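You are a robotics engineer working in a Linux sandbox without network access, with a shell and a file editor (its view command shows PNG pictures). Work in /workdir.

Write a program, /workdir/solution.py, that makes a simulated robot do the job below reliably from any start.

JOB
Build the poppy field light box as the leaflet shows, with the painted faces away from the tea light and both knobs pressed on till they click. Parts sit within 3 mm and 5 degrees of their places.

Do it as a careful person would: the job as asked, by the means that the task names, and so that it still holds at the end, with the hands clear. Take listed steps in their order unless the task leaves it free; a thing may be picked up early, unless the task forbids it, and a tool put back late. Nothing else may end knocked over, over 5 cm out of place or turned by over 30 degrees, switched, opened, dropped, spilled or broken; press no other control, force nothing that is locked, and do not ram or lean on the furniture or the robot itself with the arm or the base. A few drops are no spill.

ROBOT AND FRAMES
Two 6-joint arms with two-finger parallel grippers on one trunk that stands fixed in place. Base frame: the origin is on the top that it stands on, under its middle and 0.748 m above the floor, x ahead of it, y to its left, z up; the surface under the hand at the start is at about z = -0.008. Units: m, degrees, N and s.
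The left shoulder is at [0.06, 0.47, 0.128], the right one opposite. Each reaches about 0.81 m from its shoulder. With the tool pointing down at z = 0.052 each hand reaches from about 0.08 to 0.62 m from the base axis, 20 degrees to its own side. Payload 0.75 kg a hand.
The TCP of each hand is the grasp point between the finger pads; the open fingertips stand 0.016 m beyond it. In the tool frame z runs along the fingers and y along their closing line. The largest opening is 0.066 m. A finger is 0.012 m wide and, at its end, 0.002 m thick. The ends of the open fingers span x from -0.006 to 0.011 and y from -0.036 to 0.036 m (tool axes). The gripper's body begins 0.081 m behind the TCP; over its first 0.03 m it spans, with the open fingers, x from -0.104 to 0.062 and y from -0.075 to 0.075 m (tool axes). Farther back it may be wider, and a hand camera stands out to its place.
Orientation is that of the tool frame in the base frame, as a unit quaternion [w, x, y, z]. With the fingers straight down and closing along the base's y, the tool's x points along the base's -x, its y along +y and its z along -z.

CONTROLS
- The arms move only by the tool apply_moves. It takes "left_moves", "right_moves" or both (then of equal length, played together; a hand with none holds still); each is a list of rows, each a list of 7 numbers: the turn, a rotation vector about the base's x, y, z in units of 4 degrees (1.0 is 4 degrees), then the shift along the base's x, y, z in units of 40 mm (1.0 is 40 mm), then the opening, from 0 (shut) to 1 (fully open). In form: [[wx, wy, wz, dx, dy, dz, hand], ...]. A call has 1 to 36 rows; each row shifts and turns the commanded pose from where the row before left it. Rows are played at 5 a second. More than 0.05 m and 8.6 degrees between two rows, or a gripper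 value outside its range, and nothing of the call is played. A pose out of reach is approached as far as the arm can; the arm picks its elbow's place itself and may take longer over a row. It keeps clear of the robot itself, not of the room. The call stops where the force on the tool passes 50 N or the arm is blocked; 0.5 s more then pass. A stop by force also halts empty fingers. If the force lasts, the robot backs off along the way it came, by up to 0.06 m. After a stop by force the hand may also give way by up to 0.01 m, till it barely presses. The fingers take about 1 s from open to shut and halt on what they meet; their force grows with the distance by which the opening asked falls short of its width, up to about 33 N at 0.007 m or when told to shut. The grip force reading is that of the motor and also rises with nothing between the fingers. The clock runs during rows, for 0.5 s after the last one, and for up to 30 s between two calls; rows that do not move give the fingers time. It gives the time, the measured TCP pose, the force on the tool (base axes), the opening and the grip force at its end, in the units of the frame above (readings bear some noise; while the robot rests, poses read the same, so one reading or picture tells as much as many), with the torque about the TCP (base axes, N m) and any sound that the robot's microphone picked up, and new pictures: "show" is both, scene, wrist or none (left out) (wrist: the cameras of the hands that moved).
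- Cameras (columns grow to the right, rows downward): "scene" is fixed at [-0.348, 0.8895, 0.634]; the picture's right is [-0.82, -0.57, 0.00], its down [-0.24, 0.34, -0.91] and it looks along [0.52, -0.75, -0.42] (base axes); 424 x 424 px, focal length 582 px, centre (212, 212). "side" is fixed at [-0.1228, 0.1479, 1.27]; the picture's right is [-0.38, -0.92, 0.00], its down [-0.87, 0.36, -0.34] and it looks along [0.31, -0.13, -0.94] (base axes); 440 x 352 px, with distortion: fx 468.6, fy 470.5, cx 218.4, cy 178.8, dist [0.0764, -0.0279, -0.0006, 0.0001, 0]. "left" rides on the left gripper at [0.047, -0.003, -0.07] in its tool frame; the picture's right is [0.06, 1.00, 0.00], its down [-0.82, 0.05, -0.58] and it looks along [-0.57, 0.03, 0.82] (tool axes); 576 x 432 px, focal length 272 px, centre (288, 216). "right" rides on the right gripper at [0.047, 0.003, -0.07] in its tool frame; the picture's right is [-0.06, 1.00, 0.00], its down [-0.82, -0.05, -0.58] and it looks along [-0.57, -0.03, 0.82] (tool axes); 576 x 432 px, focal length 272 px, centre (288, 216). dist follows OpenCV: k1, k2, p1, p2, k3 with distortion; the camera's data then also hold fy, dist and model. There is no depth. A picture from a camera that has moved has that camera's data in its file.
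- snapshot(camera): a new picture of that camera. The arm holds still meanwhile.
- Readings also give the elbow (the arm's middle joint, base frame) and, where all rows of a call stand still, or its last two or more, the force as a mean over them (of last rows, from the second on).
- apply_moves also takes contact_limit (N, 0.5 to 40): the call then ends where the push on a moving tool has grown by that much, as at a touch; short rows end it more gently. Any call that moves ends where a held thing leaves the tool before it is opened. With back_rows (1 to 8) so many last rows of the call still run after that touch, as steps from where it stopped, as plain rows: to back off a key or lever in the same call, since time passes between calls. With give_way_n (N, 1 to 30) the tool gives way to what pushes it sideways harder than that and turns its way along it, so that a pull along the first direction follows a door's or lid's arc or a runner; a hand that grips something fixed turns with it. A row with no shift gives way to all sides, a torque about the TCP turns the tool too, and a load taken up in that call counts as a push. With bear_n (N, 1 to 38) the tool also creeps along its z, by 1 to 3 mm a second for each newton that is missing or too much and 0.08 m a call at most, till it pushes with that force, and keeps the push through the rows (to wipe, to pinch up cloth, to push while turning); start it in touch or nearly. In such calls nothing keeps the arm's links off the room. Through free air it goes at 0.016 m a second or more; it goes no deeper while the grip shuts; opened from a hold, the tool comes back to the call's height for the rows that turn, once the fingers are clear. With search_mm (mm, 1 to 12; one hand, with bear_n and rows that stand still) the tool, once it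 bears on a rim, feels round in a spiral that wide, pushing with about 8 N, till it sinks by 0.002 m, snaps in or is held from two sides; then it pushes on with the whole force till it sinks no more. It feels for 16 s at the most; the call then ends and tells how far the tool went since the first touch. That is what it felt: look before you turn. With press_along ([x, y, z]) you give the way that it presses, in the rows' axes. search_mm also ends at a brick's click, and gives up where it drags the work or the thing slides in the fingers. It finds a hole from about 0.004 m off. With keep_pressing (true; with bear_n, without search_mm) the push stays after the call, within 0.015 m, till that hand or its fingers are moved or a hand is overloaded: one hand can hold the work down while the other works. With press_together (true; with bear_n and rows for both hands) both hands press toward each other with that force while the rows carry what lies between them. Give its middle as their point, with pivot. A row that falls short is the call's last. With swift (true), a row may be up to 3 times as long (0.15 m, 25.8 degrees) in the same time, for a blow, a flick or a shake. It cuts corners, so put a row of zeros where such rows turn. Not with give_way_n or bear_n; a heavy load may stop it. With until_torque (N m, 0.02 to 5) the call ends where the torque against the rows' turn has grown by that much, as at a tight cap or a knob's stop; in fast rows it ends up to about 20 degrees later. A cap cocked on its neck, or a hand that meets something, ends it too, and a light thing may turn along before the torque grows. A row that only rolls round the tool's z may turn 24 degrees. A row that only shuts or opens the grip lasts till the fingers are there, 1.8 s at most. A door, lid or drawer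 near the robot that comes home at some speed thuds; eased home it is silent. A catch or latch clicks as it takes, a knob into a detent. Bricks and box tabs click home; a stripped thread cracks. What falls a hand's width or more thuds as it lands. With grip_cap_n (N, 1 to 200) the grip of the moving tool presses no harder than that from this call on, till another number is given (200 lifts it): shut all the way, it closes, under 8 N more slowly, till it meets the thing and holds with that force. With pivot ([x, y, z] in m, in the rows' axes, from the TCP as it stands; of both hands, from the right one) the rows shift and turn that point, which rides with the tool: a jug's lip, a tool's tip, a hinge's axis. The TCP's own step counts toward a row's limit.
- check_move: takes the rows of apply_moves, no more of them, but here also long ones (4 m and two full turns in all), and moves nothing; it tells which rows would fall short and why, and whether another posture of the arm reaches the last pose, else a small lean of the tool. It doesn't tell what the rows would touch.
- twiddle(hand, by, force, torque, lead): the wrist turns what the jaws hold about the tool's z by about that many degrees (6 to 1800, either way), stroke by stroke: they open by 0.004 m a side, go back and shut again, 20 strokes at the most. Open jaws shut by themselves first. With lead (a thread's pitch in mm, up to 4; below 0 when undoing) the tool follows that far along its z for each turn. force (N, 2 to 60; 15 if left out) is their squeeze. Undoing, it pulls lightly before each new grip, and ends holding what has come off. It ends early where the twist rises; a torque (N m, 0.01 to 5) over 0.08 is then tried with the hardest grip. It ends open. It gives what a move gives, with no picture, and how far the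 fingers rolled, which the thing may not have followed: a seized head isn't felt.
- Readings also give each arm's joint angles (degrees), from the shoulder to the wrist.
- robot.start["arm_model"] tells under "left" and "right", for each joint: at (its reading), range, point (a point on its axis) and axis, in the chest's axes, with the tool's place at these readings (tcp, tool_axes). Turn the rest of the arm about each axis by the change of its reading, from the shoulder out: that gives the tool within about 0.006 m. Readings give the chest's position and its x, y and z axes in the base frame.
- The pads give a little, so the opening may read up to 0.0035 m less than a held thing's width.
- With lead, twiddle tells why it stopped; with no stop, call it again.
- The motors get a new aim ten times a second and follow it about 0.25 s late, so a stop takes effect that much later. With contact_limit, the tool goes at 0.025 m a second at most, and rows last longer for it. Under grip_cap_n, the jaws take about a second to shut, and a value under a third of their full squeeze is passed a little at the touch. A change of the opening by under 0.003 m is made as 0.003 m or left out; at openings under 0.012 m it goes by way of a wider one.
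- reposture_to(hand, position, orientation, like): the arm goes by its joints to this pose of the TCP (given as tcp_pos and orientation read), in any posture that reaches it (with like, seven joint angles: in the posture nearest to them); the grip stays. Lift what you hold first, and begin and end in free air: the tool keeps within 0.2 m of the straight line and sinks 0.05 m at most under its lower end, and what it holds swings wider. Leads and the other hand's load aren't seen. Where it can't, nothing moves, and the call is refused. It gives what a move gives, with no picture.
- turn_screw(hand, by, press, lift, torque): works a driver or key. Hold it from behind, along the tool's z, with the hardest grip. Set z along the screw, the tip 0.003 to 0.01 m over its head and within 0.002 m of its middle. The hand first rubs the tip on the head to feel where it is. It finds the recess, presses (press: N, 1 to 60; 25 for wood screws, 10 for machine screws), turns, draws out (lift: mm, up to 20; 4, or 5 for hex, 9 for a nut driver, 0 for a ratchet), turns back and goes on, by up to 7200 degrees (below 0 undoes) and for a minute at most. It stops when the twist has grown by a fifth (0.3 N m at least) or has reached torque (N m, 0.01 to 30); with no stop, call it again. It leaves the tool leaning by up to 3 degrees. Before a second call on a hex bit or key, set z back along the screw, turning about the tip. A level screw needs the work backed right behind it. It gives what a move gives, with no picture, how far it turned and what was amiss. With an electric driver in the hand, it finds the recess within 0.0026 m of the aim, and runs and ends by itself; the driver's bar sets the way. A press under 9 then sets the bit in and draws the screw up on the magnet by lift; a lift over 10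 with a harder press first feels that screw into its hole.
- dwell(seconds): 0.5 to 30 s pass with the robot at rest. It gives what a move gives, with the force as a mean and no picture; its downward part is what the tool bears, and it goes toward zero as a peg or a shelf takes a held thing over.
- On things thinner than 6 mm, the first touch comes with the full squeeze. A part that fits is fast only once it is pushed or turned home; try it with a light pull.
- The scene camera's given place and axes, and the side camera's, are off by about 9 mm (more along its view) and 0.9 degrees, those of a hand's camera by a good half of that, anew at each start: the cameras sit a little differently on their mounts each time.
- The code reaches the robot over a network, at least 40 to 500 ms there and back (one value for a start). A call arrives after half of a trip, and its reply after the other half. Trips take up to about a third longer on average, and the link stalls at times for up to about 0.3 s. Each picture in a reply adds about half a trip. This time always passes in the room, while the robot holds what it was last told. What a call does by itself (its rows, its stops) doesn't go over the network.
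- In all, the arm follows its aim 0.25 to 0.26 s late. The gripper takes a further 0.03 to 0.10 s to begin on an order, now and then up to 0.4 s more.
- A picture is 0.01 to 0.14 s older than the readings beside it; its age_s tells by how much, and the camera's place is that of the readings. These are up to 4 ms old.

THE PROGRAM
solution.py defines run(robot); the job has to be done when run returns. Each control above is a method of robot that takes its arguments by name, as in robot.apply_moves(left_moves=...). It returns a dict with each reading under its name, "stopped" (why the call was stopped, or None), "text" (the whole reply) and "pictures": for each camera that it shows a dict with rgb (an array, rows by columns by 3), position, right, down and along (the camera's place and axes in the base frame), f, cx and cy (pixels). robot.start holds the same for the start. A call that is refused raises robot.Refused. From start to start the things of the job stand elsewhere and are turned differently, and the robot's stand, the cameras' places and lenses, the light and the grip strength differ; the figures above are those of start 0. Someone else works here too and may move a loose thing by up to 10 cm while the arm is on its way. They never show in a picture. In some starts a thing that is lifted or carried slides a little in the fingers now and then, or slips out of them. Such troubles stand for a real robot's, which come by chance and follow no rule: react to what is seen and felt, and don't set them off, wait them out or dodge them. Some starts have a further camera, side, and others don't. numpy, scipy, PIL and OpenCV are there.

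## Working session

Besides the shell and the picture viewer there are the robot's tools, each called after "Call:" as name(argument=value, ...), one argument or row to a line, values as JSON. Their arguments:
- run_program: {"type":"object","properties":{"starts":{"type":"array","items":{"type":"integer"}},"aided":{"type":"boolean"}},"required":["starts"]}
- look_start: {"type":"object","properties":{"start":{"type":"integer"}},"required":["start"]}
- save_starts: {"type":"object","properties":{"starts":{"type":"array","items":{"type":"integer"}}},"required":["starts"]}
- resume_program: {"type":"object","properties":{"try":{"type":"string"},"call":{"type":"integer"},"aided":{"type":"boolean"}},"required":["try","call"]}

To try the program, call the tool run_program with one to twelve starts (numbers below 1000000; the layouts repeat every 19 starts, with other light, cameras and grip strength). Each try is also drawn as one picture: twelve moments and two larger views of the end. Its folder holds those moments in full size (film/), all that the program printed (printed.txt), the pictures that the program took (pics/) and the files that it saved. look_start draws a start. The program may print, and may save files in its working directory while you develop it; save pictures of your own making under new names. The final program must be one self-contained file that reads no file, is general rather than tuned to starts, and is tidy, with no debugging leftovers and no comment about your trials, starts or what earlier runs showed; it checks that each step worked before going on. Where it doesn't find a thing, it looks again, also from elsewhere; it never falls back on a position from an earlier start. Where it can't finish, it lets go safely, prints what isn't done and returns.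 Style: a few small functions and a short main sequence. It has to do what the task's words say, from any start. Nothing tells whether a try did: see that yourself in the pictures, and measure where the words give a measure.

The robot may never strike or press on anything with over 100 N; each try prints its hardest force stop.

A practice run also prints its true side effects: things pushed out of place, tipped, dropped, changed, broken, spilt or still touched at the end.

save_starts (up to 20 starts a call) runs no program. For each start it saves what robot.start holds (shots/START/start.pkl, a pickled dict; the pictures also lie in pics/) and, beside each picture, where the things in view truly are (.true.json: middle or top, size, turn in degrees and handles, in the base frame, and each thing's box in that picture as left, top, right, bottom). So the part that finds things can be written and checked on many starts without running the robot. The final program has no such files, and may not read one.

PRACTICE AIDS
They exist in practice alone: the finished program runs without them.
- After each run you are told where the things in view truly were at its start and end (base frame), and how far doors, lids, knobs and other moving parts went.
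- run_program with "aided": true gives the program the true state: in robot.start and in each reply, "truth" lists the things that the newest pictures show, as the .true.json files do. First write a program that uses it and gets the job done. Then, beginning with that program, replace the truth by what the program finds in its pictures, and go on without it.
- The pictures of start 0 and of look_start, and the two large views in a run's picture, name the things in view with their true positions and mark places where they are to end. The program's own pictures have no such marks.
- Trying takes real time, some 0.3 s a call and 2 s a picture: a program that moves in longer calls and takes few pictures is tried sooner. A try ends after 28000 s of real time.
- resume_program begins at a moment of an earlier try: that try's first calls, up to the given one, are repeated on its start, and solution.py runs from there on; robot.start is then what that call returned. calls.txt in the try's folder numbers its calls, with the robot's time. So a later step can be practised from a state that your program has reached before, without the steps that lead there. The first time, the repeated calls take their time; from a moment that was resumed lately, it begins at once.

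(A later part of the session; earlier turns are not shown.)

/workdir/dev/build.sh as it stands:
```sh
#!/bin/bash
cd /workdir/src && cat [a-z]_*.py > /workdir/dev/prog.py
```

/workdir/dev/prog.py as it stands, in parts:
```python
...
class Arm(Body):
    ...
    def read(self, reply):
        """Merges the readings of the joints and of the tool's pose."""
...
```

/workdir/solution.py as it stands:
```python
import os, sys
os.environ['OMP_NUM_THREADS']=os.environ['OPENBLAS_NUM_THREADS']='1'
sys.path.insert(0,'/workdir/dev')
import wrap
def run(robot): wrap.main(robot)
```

```bash
cd /workdir && cat src/d_vision.py; python - <<'E'
L=[118805,389953,491954,910731,258650,399353,570274,107027,601920,261542,13851,766801,227357,428077,293158,191020,960957,909696,803021,408454,167457,799036,835969,75525,145608,648042,647545,466544,132953,138764,1961,913834,5671,219730,811271,226048,174013,914885]
print(sorted((n%19,n) for n in L))
E
```

```text
# ---------------------------------------------------------------- vision

SURPRISE = 45


class View:
    """A picture of a hand camera, with maps of its edges and colours."""

    def __init__(self, arm, picture):
        self.arm, self.camera, self.focal, self.q = arm, arm.camera, picture['f'], arm.q
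        self.centre = np.array([picture['cx'], picture['cy']]) - 0.5
        self.rgb = np.float32(picture['rgb'])
        self.size = np.array(self.rgb.shape[1::-1])
        self.cache = {}

    def vivid(self):
        """The same view with its colours brought out and its shadows toned down."""
        view, grey = copy.copy(self), self.rgb.mean(2, keepdims=True)
        view.rgb = np.maximum(0, 50 + grey / 2 + 3 * (self.rgb - grey))
        view.cache = {'brown': self.colour_map('brown')}
        return view

    def pixels(self, points):
        return points[..., :2] / np.maximum(points[..., 2:], 1) * self.focal + self.centre

    def edge_maps(self, blur):
        """For eight directions, how strongly an edge across that direction stands out."""
        if blur not in self.cache:
            soft = cv2.GaussianBlur(np.sqrt(self.rgb + 8) * 20, (0, 0), 0.8)
            gx, gy = cv2.Sobel(soft, -1, 1, 0) / 8, cv2.Sobel(soft, -1, 0, 1) / 8
            xx, xy, yy = (gx * gx).sum(2), (gx * gy).sum(2), (gy * gy).sum(2)
            maps = []
            for angle in np.arange(8) * np.pi / 8:
                c, s = np.float32([np.cos(angle), np.sin(angle)])
                power = xx * c * c + 2 * xy * c * s + yy * s * s
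                edge = power / (power + 30) * (power / (xx + yy + 0.01)) ** 5
                maps.append(cv2.GaussianBlur(cv2.dilate(edge, np.ones((int(blur) * 2 - 1,) * 2)), (0, 0), blur * 0.7))
            self.cache[blur] = np.array(maps) - 0.7 * cv2.blur(np.mean(maps, 0), (25, 25))
        return self.cache[blur]

    def colour_map(self, colour):
        if colour not in self.cache:
            r, g, b = cv2.split(cv2.GaussianBlur(self.rgb, (0, 0), 1) + 5)
            warm, red = (r - b) / (r + b), (r - g) / (r + g)
            red -= np.median(np.r_[0, red[(g > 50) & (abs(warm - 0.05) < 0.17) & (abs(red) < 0.12)]])
            test = {'wood': np.minimum((warm - 0.1) / 0.08, (r - 55) / 25),
                    'brown': np.min([(0.13 - abs(red - 0.18)) / 0.05, (warm - 0.02) / 0.05, (145 - g) / 35], 0),
                    'white': np.minimum((0.17 - abs(warm)) / 0.06, (g - 85) / 50)}[colour]
            self.cache[colour] = np.clip(test, 0, 1)
        return self.cache[colour]

    def lookup(self, maps, pixels, *layer):
        x, y = np.moveaxis(np.clip(pixels + 0.5, 0, self.size - 1).astype(int), -1, 0)
        return maps[(*layer, y, x)] * ((pixels > 0) & (pixels < self.size - 1)).all(-1)

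    def inside(self, points):
        pixels = self.pixels(points)
        return (points[:, 2] > 25) & (pixels > 5).all(1) & (pixels < self.size - 6).all(1)

    def sees(self, points, without=()):
        camera = self.camera.pose()
        seen = self.inside(carry(inv(camera), points))
        seen[seen] = ~hidden(points[seen], camera[:3, 3], screens(self.arm.scene, without))
        return seen

    def edges_of(self, body):
        rows = body.shape.outline(self.camera.pose_in(body)[:3, 3])
        return rows[self.sees(carry(body.pose(), rows[:, :3]))]

    def paint_of(self, body):
        """Points that should show the body's colour, and points around a knob that should not, with their weights."""
        core, middle = body.shape.core[self.sees(carry(body.pose(), body.shape.core), [body])], body.shape.middle
        halo = middle + 1.35 * (self.edges_of(body)[::2, :3] - middle) if body.shape is KNOB else core[:0]
        counts = [len(core), len(halo)]
        return np.vstack([core, halo]), np.repeat((1, -1) / np.maximum(counts, 1), counts)

    def slopes(self, seen, rows):
        """Pixels and normals of edge samples, and their shift along the normal for each twist of the body."""
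        points = carry(seen, rows[:, :3])
        pixels = self.pixels(points)
        normals = unit(self.pixels(points + 0.1 * rows[:, 3:] @ seen[:3, :3].T) - pixels)[:, ::-1] * (-1, 1)
        pull = np.c_[normals, -(normals * points[:, :2]).sum(1) / points[:, 2]] * self.focal / points[:, 2:]
        pull = pull @ seen[:3, :3]
        return pixels, normals, np.c_[np.cross(rows[:, :3], pull), pull]

    def twists(self, body):
        """From the filter's errors to the body's twist against this camera, in the body's frame."""
        return adjoint(inv(body.pose())) @ (body.jacobian() - self.camera.jacobian())

    def nearest_edges(self, pixels, normals, reach):
        """How far along each normal the picture has an edge, and how strong it is."""
        steps = np.arange(-reach - 1, reach + 1.01, 0.25)
        along = normals[:, ::-1] * (-1, 1)
        places = pixels[:, None, None] + steps[:, None, None] * normals[:, None, None]
        places = np.float32(places + np.array([-1.5, -0.5, 0.5, 1.5])[:, None] * along[:, None, None])
        strips = cv2.remap(self.rgb, places.reshape(len(pixels), -1, 2), None, cv2.INTER_CUBIC,
                           borderMode=cv2.BORDER_REPLICATE).reshape(len(pixels), len(steps), 4, 3)
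        profile, slant = strips.mean(2), (strips[:, :, 2:] - strips[:, :, :2]).mean(2) / 2
        rise = norm(profile[:, 5:] - profile[:, :-5], axis=2) / 1.25
        steps, level = (steps[5:] + steps[:-5]) / 2, np.sqrt(profile[:, 2:-3].mean(2).clip(0) / 100 + 0.15)
        before, peak, after = rise[:, :-2], rise[:, 1:-1], rise[:, 2:]
        sharp = (peak > after) & (peak >= before) & (peak > 2 * norm(slant[:, 3:-4], axis=2))
        strength = sharp * peak / level[:, 1:-1]
        best = (np.minimum(strength, 25) * np.exp(-(steps[1:-1] / reach) ** 2 * 1.5)).argmax(1)
        a, b, c, strength = (v[np.arange(len(best)), best] for v in (before, peak, after, strength))
        return steps[best + 1] + 0.125 * np.clip((a - c) / (a - 2 * b + c - 1e-6), -1, 1), strength


def screens(scene, without=()):
    return np.concatenate([scene.solids(without), *(arm.solids() for arm in scene.arms)])


def snap(arm):
    """Takes a picture. What the filter has learnt of the arms' local error fades as they move."""
    scene = arm.scene
    for each in scene.arms:
        keep, slot = np.exp(-norm(each.q - each.looked_from) / 60), each.tool.slot
        scene.covariance[slot] *= keep
        scene.covariance[:, slot] *= keep
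        each.tool.loosen((1 - keep ** 2) * WOBBLE)
        each.tool.local, each.looked_from = pose_of(keep * twist_of(each.tool.local)), each.q
    reply = arm.robot.snapshot(camera=arm.side)
    scene.listen(reply)
    return View(arm, reply['pictures'][arm.side])


def information(view, bodies):
    """How much a picture from the camera's present place would tell about the bodies."""
    rows = [view.slopes(body.pose_in(view.camera), view.edges_of(body))[2] @ view.twists(body) for body in bodies]
    rows = np.vstack([slopes / max(1, len(slopes) / 100) ** 0.25 for slopes in rows])
    return np.linalg.slogdet(np.eye(rows.shape[1]) + rows.T @ rows @ view.arm.scene.covariance)[1]


def rough_fits(body, views, colour):
    """Samples the filter's uncertainty and climbs on the edge maps. Returns the two best (score, correction)."""
    covariance, parts = body.scene.covariance, []
    for view in views:
        rows = view.edges_of(body)
        if len(rows) > 5:
            rows, seen = rows[::len(rows) // 130 + 1], body.pose_in(view.camera)
            _, normals, slopes = view.slopes(seen, rows)
            parts.append((view, seen, rows[:, :3], normals, slopes, view.twists(body), view.paint_of(body)))
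    if not parts:
        return []
    values, vectors = np.linalg.eigh(covariance)
    root = vectors * np.sqrt(values.clip(0))
    moves = np.vstack([slopes @ twists @ root for *_, slopes, twists, _ in parts])
    pixels, axes = np.linalg.svd(moves / np.sqrt(len(moves)), full_matrices=False)[1:]
    axes, pixels = root @ axes[pixels > 0.15].T, pixels[pixels > 0.15]
    taken = body.scene.solids([body, body.scene.tray]) if body in body.scene.loose() else []

    def score(samples, blur):
        total = -0.006 * (samples ** 2).sum(1)
        for view, seen, points, normals, _, twists, (paint, shares) in parts:
            poses = seen @ pose_of(samples @ (twists @ axes).T)
            layer = np.round(np.arctan2(normals[:, 1], normals[:, 0]) * 8 / np.pi).astype(int) % 8
            value = view.lookup(view.edge_maps(blur), view.pixels(carry(poses, points)), layer).mean(1)
            if colour and len(paint):
                value += 0.3 * (view.lookup(view.colour_map(colour), view.pixels(carry(poses, paint))) @ shares - 1)
            if len(taken):
                value -= distance(carry(view.camera.pose() @ poses, body.shape.middle[None]), taken)[:, 0] < 6
            total += value * len(points) / len(moves)
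        return total

    count = int(np.clip(10 * np.prod(np.maximum(1, pixels / 1.2)), 60, 6000))
    samples = 1.2 * RNG.standard_normal((count, len(pixels)))
    samples[0] = 0
    values = np.concatenate([score(chunk, 3) for chunk in np.array_split(samples, len(samples) // 2000 + 1)])
    for keep, step, blur in (60, 4, 3), (40, 2.5, 3), (30, 2, 2), (20, 1.5, 2), (12, 1, 1), (8, 0.7, 1), (6, 0.4, 1):
        samples = samples[np.argsort(-values)[:keep]]
        jitter = RNG.standard_normal((len(samples), 14, len(pixels))) * np.minimum(0.6, 0.7 * step / pixels)
        jitter[:, 0] = 0
        trials = samples[:, None] + jitter
        values = score(np.concatenate(trials), blur).reshape(len(samples), -1)
        samples, values = trials[np.arange(len(samples)), values.argmax(1)], values.max(1)
    best = []
    for i in np.argsort(-values):
        if all(norm((samples[i] - samples[j]) * pixels) > 1.5 for j in best):
            best.append(i)
    return [(values[i], axes @ samples[i]) for i in best[:2]]


def fine_fit(body, views, colour, error):
    """An iterated filter update from a rough correction. Returns how well the body then matches, 0 to 1."""
    scene = body.scene
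    scene.correct(error)
    prior, one = scene.covariance, np.eye(len(error))
    for reach in (3, 2, 2, 1.5):
        slopes, gaps, weights = [], [], []
        for view in views:
            rows = view.edges_of(body)
            if len(rows):
                pixels, normals, slope = view.slopes(body.pose_in(view.camera), rows)
                gap, strength = view.nearest_edges(pixels, normals, reach)
                slopes.append(slope @ view.twists(body))
                gaps.append(gap)
                weights.append(np.clip((strength - 3) / 12, 0, 1) / (0.3 + (0.35 * norm(slope[:, 3:], axis=1)) ** 2))
        if sum(map(len, gaps)) < 8:
            return 0
        slopes, gaps, weights, before = np.vstack(slopes), np.concatenate(gaps), np.concatenate(weights), error
        for _ in range(4):
            misses = gaps - slopes @ (error - before)
            weighted = slopes.T * weights / (1 + (misses / (0.3 * reach)) ** 2) / max(1, len(gaps) / 100) ** 0.5
            gain = prior @ inv(one + weighted @ slopes @ prior)
            error = gain @ weighted @ (gaps + slopes @ before)
        scene.correct(error - before)
    scene.covariance = (gain + gain.T) / 2
    match = np.mean((weights > 0) / (1 + (misses / 0.9) ** 4))
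    for view in views * bool(colour):
        paint, shares = view.paint_of(body)
        hits = view.lookup(view.colour_map(colour), view.pixels(carry(body.pose_in(view.camera), paint)))
        match *= np.clip(hits @ shares / 0.5, 0, 1) if (shares > 0).sum() > 3 else 0.8
    surprise = error @ weighted @ (gaps - slopes @ (error - before))
    return match * SURPRISE / max(surprise, SURPRISE)


def locate(body, views, guesses=(), need=None):
    """Fits a body where it is expected, or else around each guess (parent, pose, covariance). True if it is there."""
    scene = body.scene
    saved, fits = scene.save(), []
    if body.shape is KNOB and (guesses or body in scene.loose()):
        views = [view.vivid() for view in views]
    for guess in guesses or [None]:
        body.known = True
        if guess:
            body.hang(*guess)
        colour = (guess or body in scene.loose()) and body.shape.colour
        fits += [(value, colour, error, scene.save()) for value, error in rough_fits(body, views, colour)]
    best, body.match = saved, 0
    fits.sort(key=lambda fit: -fit[0])
    for value, colour, error, state in fits[:4]:
        if value > fits[0][0] - 0.08:
            scene.restore(state)
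            match = fine_fit(body, views, colour, error)
            if guesses:
                match *= min(1, len(views[0].edges_of(body)) / body.shape.enough)
            if match > body.match:
                best, body.match = scene.save(), match
    found = body.match > (need or body.shape.need)
    scene.restore(best if found else saved)
    return found
[(0, 13851), (0, 75525), (0, 107027), (0, 601920), (3, 227357), (3, 258650), (4, 1961), (4, 910731), (5, 226048), (5, 803021), (6, 491954), (6, 647545), (7, 138764), (7, 261542), (7, 293158), (7, 428077), (7, 835969), (8, 570274), (9, 5671), (9, 648042), (9, 811271), (10, 132953), (10, 167457), (10, 799036), (10, 913834), (11, 145608), (11, 174013), (11, 399353), (11, 408454), (13, 191020), (13, 960957), (14, 219730), (14, 909696), (16, 389953), (16, 914885), (17, 118805), (18, 466544), (18, 766801)]
```

```bash
cd /workdir && bash dev/build.sh && awk 'length>120' dev/prog.py; rm -rf src_v9; cp -r src src_v9; cp dev/prog.py dev/final_v9.py; cp dev/prog.py solution.py; python -m pyflakes solution.py 2>/dev/null; python -c "import ast;ast.parse(open('solution.py').read())"; grep -n "open(\|pickle\|truth\|print(" solution.py
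```

```text
1543:    print('Not sure that all panels stand upright.')
1648:            print('While clearing the hands:', trouble)
1661:        print('The light box is built.')
1663:        print('Not done:', trouble)
```

Call:
run_program(
  starts=[13851,227357,1961,226048,491954,138764,570274,5671,132953,145608,191020,219730],
)

```text
start 13851: the program ran to its end; ended at 1085 s after 437 calls; force stops 0; side effects: none; picture: runs/036_start13851/film.png
truly, at the start (base frame, m): grooved base middle [0.262, 0.016, 0.055], turned -85.0 degrees; green grass panel middle [0.294, 0.231, 0.048], turned -85.0 degrees; red poppy panel middle [0.186, 0.221, 0.048], turned -85.0 degrees; yellow wheat panel middle [0.33, 0.234, 0.048], turned -85.0 degrees; purple hill panel middle [0.258, 0.227, 0.048], turned -85.0 degrees; blue sky panel middle [0.222, 0.224, 0.048], turned -85.0 degrees; side wall middle [0.358, -0.13, 0.042], turned -88.0 degrees; side wall middle [0.36, -0.182, 0.042], turned -88.0 degrees; case roof middle [0.225, -0.217, 0.01], turned -88.0 degrees; electric tea light middle [0.389, -0.266, 0.016], turned -88.0 degrees; dark wooden knob middle [0.353, -0.217, 0.007], turned 97.0 degrees; dark wooden knob middle [0.33, -0.295, 0.01], turned -88.0 degrees; case parts board middle [0.293, -0.215, 0.0], turned -88.0 degrees; light box leaflet middle [0.532, 0.031, 0.124], turned -89.0 degrees; napkin middle [0.397, -0.422, 0.019], its own corners [[0.41, -0.343, -0.006], [0.497, -0.468, -0.001], [0.366, -0.526, -0.008], [0.265, -0.382, -0.008]], 31% lying open; cut-out board middle [0.258, 0.227, 0.001], turned -85.0 degrees
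truly, at the end (base frame, m): grooved base middle [0.263, 0.012, 0.055], turned -85.0 degrees; green grass panel middle [0.199, 0.007, 0.05], turned -85.0 degrees; red poppy panel middle [0.219, 0.009, 0.05], turned -85.0 degrees; yellow wheat panel middle [0.239, 0.009, 0.05], turned -85.0 degrees; purple hill panel middle [0.258, 0.012, 0.05], turned -85.0 degrees; blue sky panel middle [0.278, 0.014, 0.05], turned -85.0 degrees; side wall middle [0.231, 0.09, 0.056], turned 95.0 degrees; side wall middle [0.245, -0.07, 0.056], turned 95.0 degrees; case roof middle [0.239, 0.01, 0.113], turned 95.0 degrees; electric tea light middle [0.317, 0.018, 0.018], turned 128.0 degrees; dark wooden knob middle [0.246, -0.07, 0.12], turned -67.0 degrees; dark wooden knob middle [0.231, 0.09, 0.12], turned -152.0 degrees; napkin middle [0.397, -0.422, 0.019], its own corners [[0.41, -0.343, -0.006], [0.497, -0.468, -0.001], [0.366, -0.526, -0.008], [0.265, -0.382, -0.008]], 31% lying open; yellow t-shirt middle [0.343, 0.463, 0.014], its own corners (two of the hem, then the upper outer ends) [[0.317, 0.414, -0.007], [0.285, 0.474, -0.007], [0.312, 0.51, -0.007], [0.414, 0.387, -0.007]], the middle of its top edge [0.334, 0.491, 0.022], 29% lying open; cut-out board middle [0.259, 0.227, 0.001], turned -85.0 degrees; case parts board middle [0.293, -0.215, 0.0], turned -88.0 degrees
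The light box is built.

start 227357: the program ran to its end; ended at 1156 s after 434 calls; force stops 0; side effects: none; picture: runs/036_start227357/film.png
truly, at the start (base frame, m): grooved base middle [0.181, -0.007, 0.061], turned 169.0 degrees; green grass panel middle [0.282, 0.203, 0.054], turned -89.0 degrees; red poppy panel middle [0.174, 0.201, 0.054], turned -89.0 degrees; yellow wheat panel middle [0.318, 0.204, 0.054], turned -89.0 degrees; purple hill panel middle [0.246, 0.202, 0.054], turned -89.0 degrees; blue sky panel middle [0.21, 0.202, 0.054], turned -89.0 degrees; side wall middle [0.342, -0.166, 0.048], turned -89.0 degrees; side wall middle [0.343, -0.218, 0.048], turned -89.0 degrees; case roof middle [0.208, -0.25, 0.016], turned -89.0 degrees; electric tea light middle [0.371, -0.302, 0.022], turned -89.0 degrees; dark wooden knob middle [0.31, -0.276, 0.016], turned -89.0 degrees; dark wooden knob middle [0.312, -0.33, 0.016], turned -89.0 degrees; napkin middle [0.376, -0.458, 0.025], its own corners [[0.391, -0.379, 0.0], [0.475, -0.506, 0.005], [0.344, -0.561, -0.002], [0.244, -0.416, -0.001]], 31% lying open; cut-out board middle [0.246, 0.202, 0.007], turned -89.0 degrees; light box leaflet middle [0.519, -0.053, 0.131], turned -89.0 degrees; case parts board middle [0.276, -0.249, 0.006], turned -89.0 degrees
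truly, at the end (base frame, m): grooved base middle [0.181, -0.006, 0.061], turned 169.0 degrees; green grass panel middle [0.194, 0.057, 0.056], turned 169.0 degrees; red poppy panel middle [0.19, 0.038, 0.056], turned 169.0 degrees; yellow wheat panel middle [0.185, 0.018, 0.056], turned 169.0 degrees; purple hill panel middle [0.182, -0.001, 0.056], turned 169.0 degrees; blue sky panel middle [0.178, -0.021, 0.056], turned 169.0 degrees; side wall middle [0.107, 0.033, 0.062], turned 169.0 degrees; side wall middle [0.264, 0.002, 0.062], turned 169.0 degrees; case roof middle [0.186, 0.018, 0.119], turned 169.0 degrees; electric tea light middle [0.169, -0.06, 0.024], turned -180.0 degrees; dark wooden knob middle [0.107, 0.034, 0.126], turned -159.0 degrees; dark wooden knob middle [0.264, 0.003, 0.126], turned 137.0 degrees; yellow t-shirt middle [0.336, 0.428, 0.02], its own corners (two of the hem, then the upper outer ends) [[0.309, 0.379, -0.001], [0.278, 0.439, 0.0], [0.306, 0.475, -0.001], [0.405, 0.35, -0.001]], the middle of its top edge [0.328, 0.456, 0.028], 29% lying open; napkin middle [0.376, -0.458, 0.025], its own corners [[0.391, -0.379, 0.0], [0.475, -0.506, 0.005], [0.344, -0.561, -0.002], [0.244, -0.416, -0.001]], 31% lying open; case parts board middle [0.276, -0.249, 0.006], turned -89.0 degrees; cut-out board middle [0.246, 0.202, 0.007], turned -89.0 degrees
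The light box is built.

start 1961: the program ran to its end; ended at 1116 s after 453 calls; force stops 0; side effects: none; picture: runs/036_start1961/film.png
truly, at the start (base frame, m): grooved base middle [0.184, 0.004, 0.055], turned -167.0 degrees; green grass panel middle [0.294, 0.211, 0.048], turned -95.0 degrees; red poppy panel middle [0.186, 0.22, 0.048], turned -95.0 degrees; yellow wheat panel middle [0.329, 0.208, 0.048], turned -95.0 degrees; purple hill panel middle [0.258, 0.214, 0.048], turned -95.0 degrees; blue sky panel middle [0.222, 0.217, 0.048], turned -95.0 degrees; side wall middle [0.31, -0.164, 0.042], turned -95.0 degrees; side wall middle [0.306, -0.216, 0.042], turned -95.0 degrees; case roof middle [0.168, -0.235, 0.01], turned -95.0 degrees; electric tea light middle [0.338, -0.289, 0.016], turned 30.0 degrees; dark wooden knob middle [0.266, -0.289, 0.007], turned 160.0 degrees; dark wooden knob middle [0.26, -0.25, 0.007], turned 112.0 degrees; light box leaflet middle [0.499, -0.025, 0.124], turned -95.0 degrees; case parts board middle [0.236, -0.24, 0.0], turned -95.0 degrees; cut-out board middle [0.258, 0.214, 0.001], turned -95.0 degrees; napkin middle [0.314, -0.459, 0.019], its own corners [[0.337, -0.381, -0.006], [0.408, -0.516, -0.001], [0.271, -0.558, -0.008], [0.187, -0.403, -0.007]], 31% lying open
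truly, at the end (base frame, m): grooved base middle [0.18, 0.005, 0.055], turned -168.0 degrees; green grass panel middle [0.166, 0.068, 0.05], turned -168.0 degrees; red poppy panel middle [0.17, 0.048, 0.05], turned -168.0 degrees; yellow wheat panel middle [0.174, 0.029, 0.05], turned -168.0 degrees; purple hill panel middle [0.179, 0.01, 0.05], turned -168.0 degrees; blue sky panel middle [0.183, -0.01, 0.05], turned -168.0 degrees; side wall middle [0.253, 0.046, 0.056], turned 12.0 degrees; side wall middle [0.096, 0.011, 0.056], turned -168.0 degrees; case roof middle [0.175, 0.029, 0.113], turned -168.0 degrees; electric tea light middle [0.192, -0.047, 0.018], turned 161.0 degrees; dark wooden knob middle [0.252, 0.046, 0.12], turned -41.0 degrees; dark wooden knob middle [0.096, 0.012, 0.12], turned -51.0 degrees; yellow t-shirt middle [0.366, 0.426, 0.014], its own corners (two of the hem, then the upper outer ends) [[0.335, 0.381, -0.007], [0.309, 0.444, -0.007], [0.341, 0.476, -0.007], [0.427, 0.342, -0.007]], the middle of its top edge [0.361, 0.456, 0.022], 29% lying open; napkin middle [0.314, -0.459, 0.019], its own corners [[0.337, -0.381, -0.006], [0.408, -0.516, -0.001], [0.271, -0.558, -0.008], [0.187, -0.403, -0.007]], 31% lying open; cut-out board middle [0.257, 0.214, 0.001], turned -95.0 degrees; case parts board middle [0.236, -0.241, 0.0], turned -95.0 degrees
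The light box is built.

start 226048: the program ran to its end; ended at 1006 s after 432 calls; force stops 0; side effects: none; picture: runs/036_start226048/film.png
truly, at the start (base frame, m): grooved base middle [0.315, 0.007, 0.057], turned 88.0 degrees; green grass panel middle [0.317, 0.227, 0.05], turned -90.0 degrees; red poppy panel middle [0.209, 0.228, 0.05], turned -90.0 degrees; yellow wheat panel middle [0.353, 0.227, 0.05], turned -90.0 degrees; purple hill panel middle [0.281, 0.227, 0.05], turned -90.0 degrees; blue sky panel middle [0.245, 0.228, 0.05], turned -90.0 degrees; side wall middle [0.367, -0.143, 0.045], turned -90.0 degrees; side wall middle [0.367, -0.195, 0.045], turned -90.0 degrees; case roof middle [0.231, -0.224, 0.013], turned -90.0 degrees; electric tea light middle [0.393, -0.28, 0.019], turned -90.0 degrees; dark wooden knob middle [0.333, -0.253, 0.013], turned -90.0 degrees; dark wooden knob middle [0.333, -0.307, 0.013], turned -90.0 degrees; cut-out board middle [0.281, 0.227, 0.003], turned -90.0 degrees; case parts board middle [0.299, -0.225, 0.002], turned -90.0 degrees; light box leaflet middle [0.547, -0.005, 0.127], turned -90.0 degrees; napkin middle [0.395, -0.436, 0.022], its own corners [[0.411, -0.357, -0.003], [0.492, -0.486, 0.002], [0.359, -0.538, -0.005], [0.264, -0.39, -0.005]], 31% lying open
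truly, at the end (base frame, m): grooved base middle [0.315, 0.007, 0.057], turned 88.0 degrees; green grass panel middle [0.38, 0.005, 0.052], turned 88.0 degrees; red poppy panel middle [0.36, 0.007, 0.052], turned 88.0 degrees; yellow wheat panel middle [0.34, 0.006, 0.052], turned 88.0 degrees; purple hill panel middle [0.32, 0.008, 0.052], turned 88.0 degrees; blue sky panel middle [0.3, 0.008, 0.052], turned 88.0 degrees; side wall middle [0.342, 0.087, 0.059], turned -92.0 degrees; side wall middle [0.337, -0.073, 0.059], turned -92.0 degrees; case roof middle [0.339, 0.007, 0.116], turned 88.0 degrees; electric tea light middle [0.261, 0.01, 0.021], turned 78.0 degrees; dark wooden knob middle [0.337, -0.073, 0.123], turned -122.0 degrees; dark wooden knob middle [0.343, 0.087, 0.123], turned -163.0 degrees; napkin middle [0.395, -0.436, 0.022], its own corners [[0.411, -0.357, -0.003], [0.492, -0.486, 0.002], [0.359, -0.538, -0.005], [0.264, -0.39, -0.005]], 30% lying open; yellow t-shirt middle [0.376, 0.45, 0.017], its own corners (two of the hem, then the upper outer ends) [[0.348, 0.403, -0.004], [0.318, 0.463, -0.004], [0.347, 0.498, -0.005], [0.443, 0.371, -0.005]], the middle of its top edge [0.368, 0.479, 0.024], 29% lying open; cut-out board middle [0.281, 0.227, 0.003], turned -90.0 degrees; case parts board middle [0.299, -0.225, 0.002], turned -90.0 degrees
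The light box is built.

start 491954: the program ran to its end; ended at 1160 s after 412 calls; force stops 0; side effects: none; picture: runs/036_start491954/film.png
truly, at the start (base frame, m): grooved base middle [0.164, -0.016, 0.057], turned 11.0 degrees; green grass panel middle [0.28, 0.205, 0.05], turned -91.0 degrees; red poppy panel middle [0.172, 0.207, 0.05], turned -91.0 degrees; yellow wheat panel middle [0.316, 0.204, 0.05], turned -91.0 degrees; purple hill panel middle [0.244, 0.205, 0.05], turned -91.0 degrees; blue sky panel middle [0.208, 0.206, 0.05], turned -91.0 degrees; side wall middle [0.326, -0.172, 0.044], turned -91.0 degrees; side wall middle [0.325, -0.224, 0.044], turned -91.0 degrees; case roof middle [0.189, -0.252, 0.013], turned -91.0 degrees; electric tea light middle [0.36, -0.268, 0.019], turned -98.0 degrees; dark wooden knob middle [0.29, -0.281, 0.013], turned -91.0 degrees; dark wooden knob middle [0.29, -0.335, 0.013], turned -91.0 degrees; light box leaflet middle [0.504, -0.019, 0.127], turned -91.0 degrees; cut-out board middle [0.244, 0.205, 0.003], turned -91.0 degrees; case parts board middle [0.257, -0.253, 0.002], turned -91.0 degrees; napkin middle [0.351, -0.465, 0.022], its own corners [[0.367, -0.386, -0.004], [0.448, -0.516, 0.001], [0.315, -0.567, -0.006], [0.22, -0.419, -0.005]], 31% lying open
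truly, at the end (base frame, m): grooved base middle [0.164, -0.015, 0.057], turned 11.0 degrees; green grass panel middle [0.177, -0.079, 0.052], turned 11.0 degrees; red poppy panel middle [0.172, -0.06, 0.052], turned 11.0 degrees; yellow wheat panel middle [0.168, -0.04, 0.052], turned 11.0 degrees; purple hill panel middle [0.166, -0.02, 0.052], turned 11.0 degrees; blue sky panel middle [0.162, 0.0, 0.052], turned 11.0 degrees; side wall middle [0.248, -0.024, 0.058], turned 11.0 degrees; side wall middle [0.09, -0.055, 0.058], turned -169.0 degrees; case roof middle [0.17, -0.039, 0.115], turned -169.0 degrees; electric tea light middle [0.154, 0.038, 0.021], turned -66.0 degrees; dark wooden knob middle [0.09, -0.055, 0.122], turned 83.0 degrees; dark wooden knob middle [0.247, -0.025, 0.122], turned 160.0 degrees; yellow t-shirt middle [0.338, 0.421, 0.016], its own corners (two of the hem, then the upper outer ends) [[0.31, 0.374, -0.004], [0.28, 0.435, -0.004], [0.31, 0.47, -0.005], [0.405, 0.342, -0.005]], the middle of its top edge [0.331, 0.451, 0.024], 29% lying open; napkin middle [0.351, -0.465, 0.022], its own corners [[0.367, -0.386, -0.004], [0.448, -0.516, 0.001], [0.315, -0.567, -0.006], [0.22, -0.419, -0.005]], 31% lying open; case parts board middle [0.256, -0.253, 0.002], turned -91.0 degrees; cut-out board middle [0.244, 0.205, 0.003], turned -91.0 degrees
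The light box is built.

start 138764: the program ran to its end; ended at 1969 s after 717 calls; force stops 0; side effects: none; picture: runs/036_start138764/film.png
truly, at the start (base frame, m): grooved base middle [0.224, 0.042, 0.053], turned -13.0 degrees; green grass panel middle [0.251, 0.258, 0.046], turned -89.0 degrees; red poppy panel middle [0.143, 0.255, 0.046], turned -89.0 degrees; yellow wheat panel middle [0.287, 0.259, 0.046], turned -89.0 degrees; purple hill panel middle [0.215, 0.257, 0.046], turned -89.0 degrees; blue sky panel middle [0.179, 0.256, 0.046], turned -89.0 degrees; side wall middle [0.321, -0.132, 0.04], turned -88.0 degrees; side wall middle [0.323, -0.184, 0.04], turned -88.0 degrees; case roof middle [0.188, -0.219, 0.009], turned -88.0 degrees; electric tea light middle [0.343, -0.285, 0.015], turned -173.0 degrees; dark wooden knob middle [0.273, -0.229, 0.006], turned -176.0 degrees; dark wooden knob middle [0.294, -0.297, 0.009], turned -88.0 degrees; light box leaflet middle [0.49, 0.031, 0.123], turned -88.0 degrees; case parts board middle [0.256, -0.217, -0.002], turned -88.0 degrees; cut-out board middle [0.215, 0.257, -0.001], turned -89.0 degrees; napkin middle [0.361, -0.424, 0.018], its own corners [[0.374, -0.344, -0.008], [0.462, -0.469, -0.003], [0.331, -0.527, -0.01], [0.229, -0.384, -0.009]], 31% lying open
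truly, at the end (base frame, m): grooved base middle [0.224, 0.042, 0.053], turned -12.0 degrees; green grass panel middle [0.222, 0.038, 0.048], turned -12.0 degrees; red poppy panel middle [0.213, -0.001, 0.048], turned -12.0 degrees; yellow wheat panel middle [0.218, 0.018, 0.048], turned -12.0 degrees; purple hill panel middle [-0.016, 0.136, -0.008], turned 162.0 degrees; blue sky panel middle [0.227, 0.057, 0.048], turned -12.0 degrees; side wall middle [0.321, -0.132, 0.04], turned -88.0 degrees; side wall middle [0.323, -0.184, 0.04], turned -88.0 degrees; case roof middle [0.188, -0.219, 0.009], turned -88.0 degrees; electric tea light middle [0.235, 0.095, 0.017], turned 112.0 degrees; dark wooden knob middle [0.273, -0.229, 0.006], turned -175.0 degrees; dark wooden knob middle [0.294, -0.297, 0.009], turned -88.0 degrees; napkin middle [0.361, -0.424, 0.018], its own corners [[0.374, -0.344, -0.008], [0.462, -0.469, -0.003], [0.331, -0.527, -0.01], [0.229, -0.384, -0.009]], 31% lying open; yellow t-shirt middle [0.301, 0.461, 0.012], its own corners (two of the hem, then the upper outer ends) [[0.276, 0.412, -0.008], [0.243, 0.472, -0.008], [0.27, 0.508, -0.009], [0.372, 0.386, -0.009]], the middle of its top edge [0.292, 0.49, 0.02], 29% lying open; case parts board middle [0.256, -0.217, -0.002], turned -88.0 degrees; cut-out board middle [0.196, 0.257, -0.001], turned -88.0 degrees
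Not done: the green panel is not fitted (the green panel was not found), nor are the parts after it

start 570274: the program ran to its end; ended at 1148 s after 454 calls; force stops 0; side effects: none; picture: runs/036_start570274/film.png
truly, at the start (base frame, m): grooved base middle [0.294, -0.021, 0.057], turned -85.0 degrees; green grass panel middle [0.314, 0.219, 0.051], turned -79.0 degrees; red poppy panel middle [0.208, 0.199, 0.051], turned -79.0 degrees; yellow wheat panel middle [0.349, 0.226, 0.051], turned -79.0 degrees; purple hill panel middle [0.278, 0.213, 0.051], turned -79.0 degrees; blue sky panel middle [0.243, 0.206, 0.051], turned -79.0 degrees; side wall middle [0.395, -0.168, 0.045], turned -84.0 degrees; side wall middle [0.4, -0.22, 0.045], turned -84.0 degrees; case roof middle [0.268, -0.263, 0.013], turned -84.0 degrees; electric tea light middle [0.434, -0.302, 0.019], turned -84.0 degrees; dark wooden knob middle [0.372, -0.281, 0.013], turned -84.0 degrees; dark wooden knob middle [0.377, -0.335, 0.013], turned -84.0 degrees; light box leaflet middle [0.555, 0.004, 0.127], turned -84.0 degrees; cut-out board middle [0.278, 0.213, 0.004], turned -79.0 degrees; case parts board middle [0.335, -0.256, 0.003], turned -84.0 degrees; yellow t-shirt middle [0.343, 0.423, 0.017], its own corners (two of the hem, then the upper outer ends) [[0.32, 0.373, -0.004], [0.284, 0.43, -0.004], [0.309, 0.468, -0.005], [0.418, 0.351, -0.004]], the middle of its top edge [0.333, 0.451, 0.024], 29% lying open
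truly, at the end (base frame, m): grooved base middle [0.251, 0.005, 0.057], turned -85.0 degrees; green grass panel middle [0.186, 0.0, 0.053], turned -85.0 degrees; red poppy panel middle [0.206, 0.002, 0.053], turned -85.0 degrees; yellow wheat panel middle [0.226, 0.004, 0.053], turned -85.0 degrees; purple hill panel middle [0.246, 0.005, 0.053], turned -85.0 degrees; blue sky panel middle [0.266, 0.007, 0.053], turned -85.0 degrees; side wall middle [0.22, 0.083, 0.059], turned 95.0 degrees; side wall middle [0.233, -0.077, 0.059], turned -85.0 degrees; case roof middle [0.226, 0.003, 0.116], turned 95.0 degrees; electric tea light middle [0.304, 0.011, 0.021], turned 110.0 degrees; dark wooden knob middle [0.219, 0.083, 0.123], turned 171.0 degrees; dark wooden knob middle [0.233, -0.076, 0.123], turned -46.0 degrees; yellow t-shirt middle [0.343, 0.423, 0.017], its own corners (two of the hem, then the upper outer ends) [[0.32, 0.373, -0.004], [0.284, 0.43, -0.004], [0.309, 0.468, -0.005], [0.418, 0.351, -0.004]], the middle of its top edge [0.333, 0.451, 0.024], 29% lying open; case parts board middle [0.335, -0.256, 0.003], turned -84.0 degrees; napkin middle [0.452, -0.457, 0.022], its own corners [[0.46, -0.377, -0.003], [0.554, -0.497, 0.002], [0.427, -0.562, -0.005], [0.317, -0.425, -0.005]], 31% lying open; cut-out board middle [0.278, 0.213, 0.004], turned -79.0 degrees
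The light box is built.

start 5671: the program ran to its end; ended at 1105 s after 419 calls; force stops 0; side effects: none; picture: runs/036_start5671/film.png
truly, at the start (base frame, m): grooved base middle [0.226, 0.017, 0.06], turned -83.0 degrees; green grass panel middle [0.249, 0.233, 0.053], turned -92.0 degrees; red poppy panel middle [0.141, 0.237, 0.053], turned -92.0 degrees; yellow wheat panel middle [0.285, 0.232, 0.053], turned -92.0 degrees; purple hill panel middle [0.213, 0.235, 0.053], turned -92.0 degrees; blue sky panel middle [0.177, 0.236, 0.053], turned -92.0 degrees; side wall middle [0.328, -0.14, 0.047], turned -86.0 degrees; side wall middle [0.332, -0.192, 0.047], turned -86.0 degrees; case roof middle [0.199, -0.232, 0.015], turned -86.0 degrees; electric tea light middle [0.364, -0.275, 0.021], turned -86.0 degrees; dark wooden knob middle [0.309, -0.282, 0.012], turned -114.0 degrees; dark wooden knob middle [0.284, -0.323, 0.012], turned 53.0 degrees; light box leaflet middle [0.492, 0.028, 0.129], turned -86.0 degrees; cut-out board middle [0.213, 0.235, 0.006], turned -92.0 degrees; case parts board middle [0.266, -0.227, 0.005], turned -86.0 degrees; napkin middle [0.379, -0.43, 0.024], its own corners [[0.388, -0.35, -0.001], [0.48, -0.472, 0.004], [0.352, -0.535, -0.003], [0.244, -0.395, -0.003]], 31% lying open
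truly, at the end (base frame, m): grooved base middle [0.14, 0.01, 0.06], turned -83.0 degrees; green grass panel middle [0.075, 0.003, 0.055], turned -83.0 degrees; red poppy panel middle [0.095, 0.004, 0.055], turned -83.0 degrees; yellow wheat panel middle [0.115, 0.006, 0.055], turned -84.0 degrees; purple hill panel middle [0.135, 0.01, 0.055], turned -83.0 degrees; blue sky panel middle [0.155, 0.012, 0.055], turned -83.0 degrees; side wall middle [0.106, 0.087, 0.061], turned 97.0 degrees; side wall middle [0.124, -0.073, 0.061], turned -83.0 degrees; case roof middle [0.199, -0.232, 0.015], turned -86.0 degrees; electric tea light middle [0.194, 0.016, 0.023], turned 154.0 degrees; dark wooden knob middle [0.309, -0.282, 0.012], turned -114.0 degrees; dark wooden knob middle [0.286, -0.322, 0.012], turned 39.0 degrees; napkin middle [0.379, -0.43, 0.024], its own corners [[0.388, -0.35, -0.001], [0.48, -0.472, 0.004], [0.352, -0.535, -0.003], [0.244, -0.395, -0.003]], 31% lying open; yellow t-shirt middle [0.288, 0.452, 0.019], its own corners (two of the hem, then the upper outer ends) [[0.264, 0.402, -0.002], [0.229, 0.46, -0.002], [0.256, 0.497, -0.002], [0.362, 0.379, -0.002]], the middle of its top edge [0.278, 0.48, 0.027], 29% lying open; case parts board middle [0.266, -0.227, 0.005], turned -86.0 degrees; cut-out board middle [0.213, 0.235, 0.006], turned -92.0 degrees
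Not done: the roof is not fitted (no way to take the roof to its place), nor are the parts after it

start 132953: the program ran to its end; ended at 1223 s after 446 calls; force stops 0; side effects: none; picture: runs/036_start132953/film.png
truly, at the start (base frame, m): grooved base middle [0.217, 0.009, 0.06], turned -90.0 degrees; green grass panel middle [0.257, 0.24, 0.053], turned -90.0 degrees; red poppy panel middle [0.149, 0.24, 0.053], turned -90.0 degrees; yellow wheat panel middle [0.293, 0.24, 0.053], turned -90.0 degrees; purple hill panel middle [0.221, 0.24, 0.053], turned -90.0 degrees; blue sky panel middle [0.185, 0.24, 0.053], turned -90.0 degrees; side wall middle [0.321, -0.144, 0.047], turned -87.0 degrees; side wall middle [0.324, -0.196, 0.047], turned -87.0 degrees; case roof middle [0.19, -0.233, 0.016], turned -87.0 degrees; electric tea light middle [0.364, -0.246, 0.022], turned -72.0 degrees; dark wooden knob middle [0.293, -0.256, 0.016], turned -87.0 degrees; dark wooden knob middle [0.308, -0.325, 0.013], turned 32.0 degrees; light box leaflet middle [0.49, 0.059, 0.13], turned -87.0 degrees; case parts board middle [0.258, -0.23, 0.005], turned -87.0 degrees; cut-out board middle [0.221, 0.24, 0.006], turned -90.0 degrees; napkin middle [0.364, -0.436, 0.025], its own corners [[0.376, -0.356, -0.001], [0.464, -0.481, 0.004], [0.334, -0.54, -0.003], [0.231, -0.397, -0.002]], 31% lying open
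truly, at the end (base frame, m): grooved base middle [0.217, 0.007, 0.06], turned -90.0 degrees; green grass panel middle [0.152, 0.007, 0.055], turned -90.0 degrees; red poppy panel middle [0.172, 0.007, 0.055], turned -90.0 degrees; yellow wheat panel middle [0.192, 0.006, 0.055], turned -90.0 degrees; purple hill panel middle [0.212, 0.007, 0.055], turned -90.0 degrees; blue sky panel middle [0.232, 0.007, 0.055], turned -90.0 degrees; side wall middle [0.192, 0.087, 0.061], turned 90.0 degrees; side wall middle [0.193, -0.074, 0.061], turned -90.0 degrees; case roof middle [0.192, 0.007, 0.118], turned -90.0 degrees; electric tea light middle [0.27, 0.007, 0.024], turned -4.0 degrees; dark wooden knob middle [0.192, 0.086, 0.126], turned 160.0 degrees; dark wooden knob middle [0.192, -0.074, 0.126], turned -76.0 degrees; napkin middle [0.364, -0.436, 0.025], its own corners [[0.376, -0.356, -0.001], [0.464, -0.481, 0.005], [0.334, -0.54, -0.003], [0.231, -0.397, -0.002]], 30% lying open; yellow t-shirt middle [0.298, 0.448, 0.019], its own corners (two of the hem, then the upper outer ends) [[0.273, 0.399, -0.001], [0.24, 0.458, -0.001], [0.267, 0.495, -0.002], [0.37, 0.373, -0.002]], the middle of its top edge [0.29, 0.477, 0.027], 29% lying open; case parts board middle [0.257, -0.23, 0.005], turned -87.0 degrees; cut-out board middle [0.221, 0.24, 0.006], turned -90.0 degrees
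The light box is built.

start 145608: the program ran to its end; ended at 1349 s after 478 calls; force stops 0; side effects: none; picture: runs/036_start145608/film.png
truly, at the start (base frame, m): grooved base middle [0.295, 0.038, 0.057], turned -98.0 degrees; green grass panel middle [0.349, 0.243, 0.051], turned -98.0 degrees; red poppy panel middle [0.242, 0.258, 0.051], turned -98.0 degrees; yellow wheat panel middle [0.385, 0.238, 0.051], turned -98.0 degrees; purple hill panel middle [0.314, 0.248, 0.051], turned -98.0 degrees; blue sky panel middle [0.278, 0.253, 0.051], turned -98.0 degrees; side wall middle [0.363, -0.152, 0.045], turned -95.0 degrees; side wall middle [0.358, -0.204, 0.045], turned -95.0 degrees; case roof middle [0.22, -0.221, 0.013], turned -95.0 degrees; electric tea light middle [0.376, -0.291, 0.019], turned -95.0 degrees; dark wooden knob middle [0.346, -0.239, 0.01], turned 85.0 degrees; dark wooden knob middle [0.314, -0.312, 0.013], turned -95.0 degrees; cut-out board middle [0.314, 0.248, 0.004], turned -98.0 degrees; case parts board middle [0.288, -0.227, 0.003], turned -95.0 degrees; light box leaflet middle [0.552, -0.015, 0.127], turned -94.0 degrees; napkin middle [0.364, -0.446, 0.022], its own corners [[0.388, -0.369, -0.003], [0.458, -0.504, 0.002], [0.321, -0.545, -0.005], [0.238, -0.39, -0.005]], 31% lying open
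truly, at the end (base frame, m): grooved base middle [0.292, 0.034, 0.057], turned -97.0 degrees; green grass panel middle [0.227, 0.042, 0.053], turned -97.0 degrees; red poppy panel middle [0.248, 0.04, 0.053], turned -97.0 degrees; yellow wheat panel middle [0.267, 0.038, 0.053], turned -97.0 degrees; purple hill panel middle [0.287, 0.035, 0.053], turned -97.0 degrees; blue sky panel middle [0.307, 0.033, 0.053], turned -97.0 degrees; side wall middle [0.278, 0.117, 0.059], turned 83.0 degrees; side wall middle [0.257, -0.043, 0.059], turned 83.0 degrees; case roof middle [0.267, 0.038, 0.116], turned -97.0 degrees; electric tea light middle [0.346, 0.028, 0.021], turned 167.0 degrees; dark wooden knob middle [0.258, -0.043, 0.123], turned -81.0 degrees; dark wooden knob middle [0.277, 0.116, 0.123], turned 50.0 degrees; napkin middle [0.364, -0.446, 0.022], its own corners [[0.388, -0.369, -0.003], [0.458, -0.504, 0.002], [0.321, -0.545, -0.005], [0.238, -0.39, -0.005]], 31% lying open; yellow t-shirt middle [0.422, 0.438, 0.017], its own corners (two of the hem, then the upper outer ends) [[0.39, 0.394, -0.004], [0.365, 0.457, -0.004], [0.397, 0.489, -0.005], [0.482, 0.354, -0.004]], the middle of its top edge [0.417, 0.468, 0.024], 29% lying open; cut-out board middle [0.313, 0.248, 0.004], turned -98.0 degrees; case parts board middle [0.287, -0.228, 0.003], turned -95.0 degrees
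The light box is built.

start 191020: the program ran to its end; ended at 1024 s after 454 calls; force stops 0; side effects: none; picture: runs/036_start191020/film.png
truly, at the start (base frame, m): grooved base middle [0.272, 0.019, 0.058], turned -173.0 degrees; green grass panel middle [0.287, 0.223, 0.051], turned -92.0 degrees; red poppy panel middle [0.179, 0.226, 0.051], turned -92.0 degrees; yellow wheat panel middle [0.323, 0.222, 0.051], turned -92.0 degrees; purple hill panel middle [0.251, 0.224, 0.051], turned -92.0 degrees; blue sky panel middle [0.215, 0.225, 0.051], turned -92.0 degrees; side wall middle [0.328, -0.148, 0.045], turned -92.0 degrees; side wall middle [0.327, -0.2, 0.045], turned -92.0 degrees; case roof middle [0.19, -0.226, 0.013], turned -92.0 degrees; electric tea light middle [0.324, -0.27, 0.019], turned 46.0 degrees; dark wooden knob middle [0.33, -0.325, 0.01], turned 22.0 degrees; dark wooden knob middle [0.266, -0.317, 0.01], turned -143.0 degrees; light box leaflet middle [0.511, 0.022, 0.127], turned -91.0 degrees; case parts board middle [0.258, -0.228, 0.003], turned -92.0 degrees; cut-out board middle [0.251, 0.224, 0.004], turned -92.0 degrees; napkin middle [0.348, -0.442, 0.022], its own corners [[0.367, -0.363, -0.003], [0.445, -0.494, 0.002], [0.311, -0.543, -0.005], [0.219, -0.393, -0.005]], 31% lying open
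truly, at the end (base frame, m): grooved base middle [0.269, 0.02, 0.058], turned -172.0 degrees; green grass panel middle [0.259, 0.084, 0.053], turned -172.0 degrees; red poppy panel middle [0.262, 0.064, 0.053], turned -172.0 degrees; yellow wheat panel middle [0.265, 0.044, 0.053], turned -172.0 degrees; purple hill panel middle [0.269, 0.025, 0.053], turned -172.0 degrees; blue sky panel middle [0.27, 0.005, 0.053], turned -172.0 degrees; side wall middle [0.344, 0.056, 0.059], turned 7.0 degrees; side wall middle [0.185, 0.032, 0.059], turned -172.0 degrees; case roof middle [0.265, 0.044, 0.116], turned 8.0 degrees; electric tea light middle [0.276, -0.034, 0.021], turned -107.0 degrees; dark wooden knob middle [0.186, 0.033, 0.123], turned 35.0 degrees; dark wooden knob middle [0.344, 0.056, 0.123], turned -91.0 degrees; napkin middle [0.348, -0.442, 0.022], its own corners [[0.367, -0.363, -0.003], [0.445, -0.494, 0.002], [0.311, -0.543, -0.005], [0.219, -0.393, -0.005]], 31% lying open; yellow t-shirt middle [0.351, 0.445, 0.017], its own corners (two of the hem, then the upper outer ends) [[0.322, 0.398, -0.004], [0.294, 0.459, -0.004], [0.323, 0.493, -0.004], [0.417, 0.364, -0.004]], the middle of its top edge [0.344, 0.474, 0.025], 29% lying open; cut-out board middle [0.251, 0.224, 0.004], turned -92.0 degrees; case parts board middle [0.258, -0.229, 0.003], turned -92.0 degrees
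The light box is built.

start 219730: the program ran to its end; ended at 1102 s after 454 calls; force stops 0; side effects: none; picture: runs/036_start219730/film.png
truly, at the start (base frame, m): grooved base middle [0.278, 0.036, 0.061], turned -101.0 degrees; green grass panel middle [0.32, 0.262, 0.054], turned -90.0 degrees; red poppy panel middle [0.212, 0.261, 0.054], turned -90.0 degrees; yellow wheat panel middle [0.356, 0.262, 0.054], turned -90.0 degrees; purple hill panel middle [0.284, 0.262, 0.054], turned -90.0 degrees; blue sky panel middle [0.248, 0.261, 0.054], turned -90.0 degrees; side wall middle [0.371, -0.121, 0.048], turned -89.0 degrees; side wall middle [0.371, -0.173, 0.048], turned -89.0 degrees; case roof middle [0.236, -0.204, 0.016], turned -89.0 degrees; electric tea light middle [0.376, -0.293, 0.022], turned -166.0 degrees; dark wooden knob middle [0.327, -0.209, 0.013], turned 110.0 degrees; dark wooden knob middle [0.327, -0.303, 0.013], turned -4.0 degrees; case parts board middle [0.304, -0.203, 0.006], turned -89.0 degrees; cut-out board middle [0.284, 0.262, 0.007], turned -90.0 degrees; light box leaflet middle [0.546, 0.036, 0.131], turned -89.0 degrees; napkin middle [0.402, -0.414, 0.025], its own corners [[0.417, -0.334, 0.0], [0.501, -0.462, 0.005], [0.368, -0.516, -0.002], [0.271, -0.37, -0.001]], 31% lying open
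truly, at the end (base frame, m): grooved base middle [0.279, 0.039, 0.061], turned -101.0 degrees; green grass panel middle [0.215, 0.051, 0.056], turned -101.0 degrees; red poppy panel middle [0.235, 0.048, 0.056], turned -101.0 degrees; yellow wheat panel middle [0.254, 0.044, 0.056], turned -101.0 degrees; purple hill panel middle [0.274, 0.04, 0.056], turned -101.0 degrees; blue sky panel middle [0.293, 0.036, 0.056], turned -101.0 degrees; side wall middle [0.269, 0.121, 0.062], turned 79.0 degrees; side wall middle [0.238, -0.035, 0.062], turned 79.0 degrees; case roof middle [0.254, 0.043, 0.119], turned -101.0 degrees; electric tea light middle [0.331, 0.028, 0.024], turned -46.0 degrees; dark wooden knob middle [0.269, 0.122, 0.126], turned -116.0 degrees; dark wooden knob middle [0.239, -0.035, 0.126], turned -88.0 degrees; napkin middle [0.402, -0.414, 0.025], its own corners [[0.417, -0.334, 0.0], [0.501, -0.462, 0.005], [0.368, -0.516, -0.002], [0.271, -0.37, -0.001]], 31% lying open; cut-out board middle [0.284, 0.262, 0.007], turned -90.0 degrees; yellow t-shirt middle [0.371, 0.473, 0.02], its own corners (two of the hem, then the upper outer ends) [[0.344, 0.425, -0.001], [0.313, 0.485, 0.0], [0.341, 0.52, -0.001], [0.439, 0.395, -0.001]], the middle of its top edge [0.363, 0.502, 0.028], 29% lying open; case parts board middle [0.303, -0.205, 0.006], turned -90.0 degrees
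The light box is built.
```

```bash
cd /workdir; ls runs/036_start138764 | head; ls runs/036_start138764/pics | sed -n '1p;$p'; ls runs/036_start138764/pics | wc -l; ls runs/036_start138764/film; head -5 runs/036_start138764/calls.txt; grep -v "apply_moves$\|snapshot$" runs/036_start138764/calls.txt | head
```

```text
calls.txt
film
film.png
pics
printed.txt
solution.py
000_left.json
776_left.png
528
00_0s.png
01_63s.png
02_136s.png
03_203s.png
04_283s.png
05_467s.png
06_641s.png
07_986s.png
08_1166s.png
09_1367s.png
10_1689s.png
11_1969s.png
1 0.9 s reposture_to
2 5.1 s apply_moves
3 6.0 s reposture_to
4 10.0 s apply_moves
5 14.4 s apply_moves
1 0.9 s reposture_to
3 6.0 s reposture_to
```

View /workdir/runs/036_start138764/film.png

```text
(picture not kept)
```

View /workdir/runs/036_start5671/film.png

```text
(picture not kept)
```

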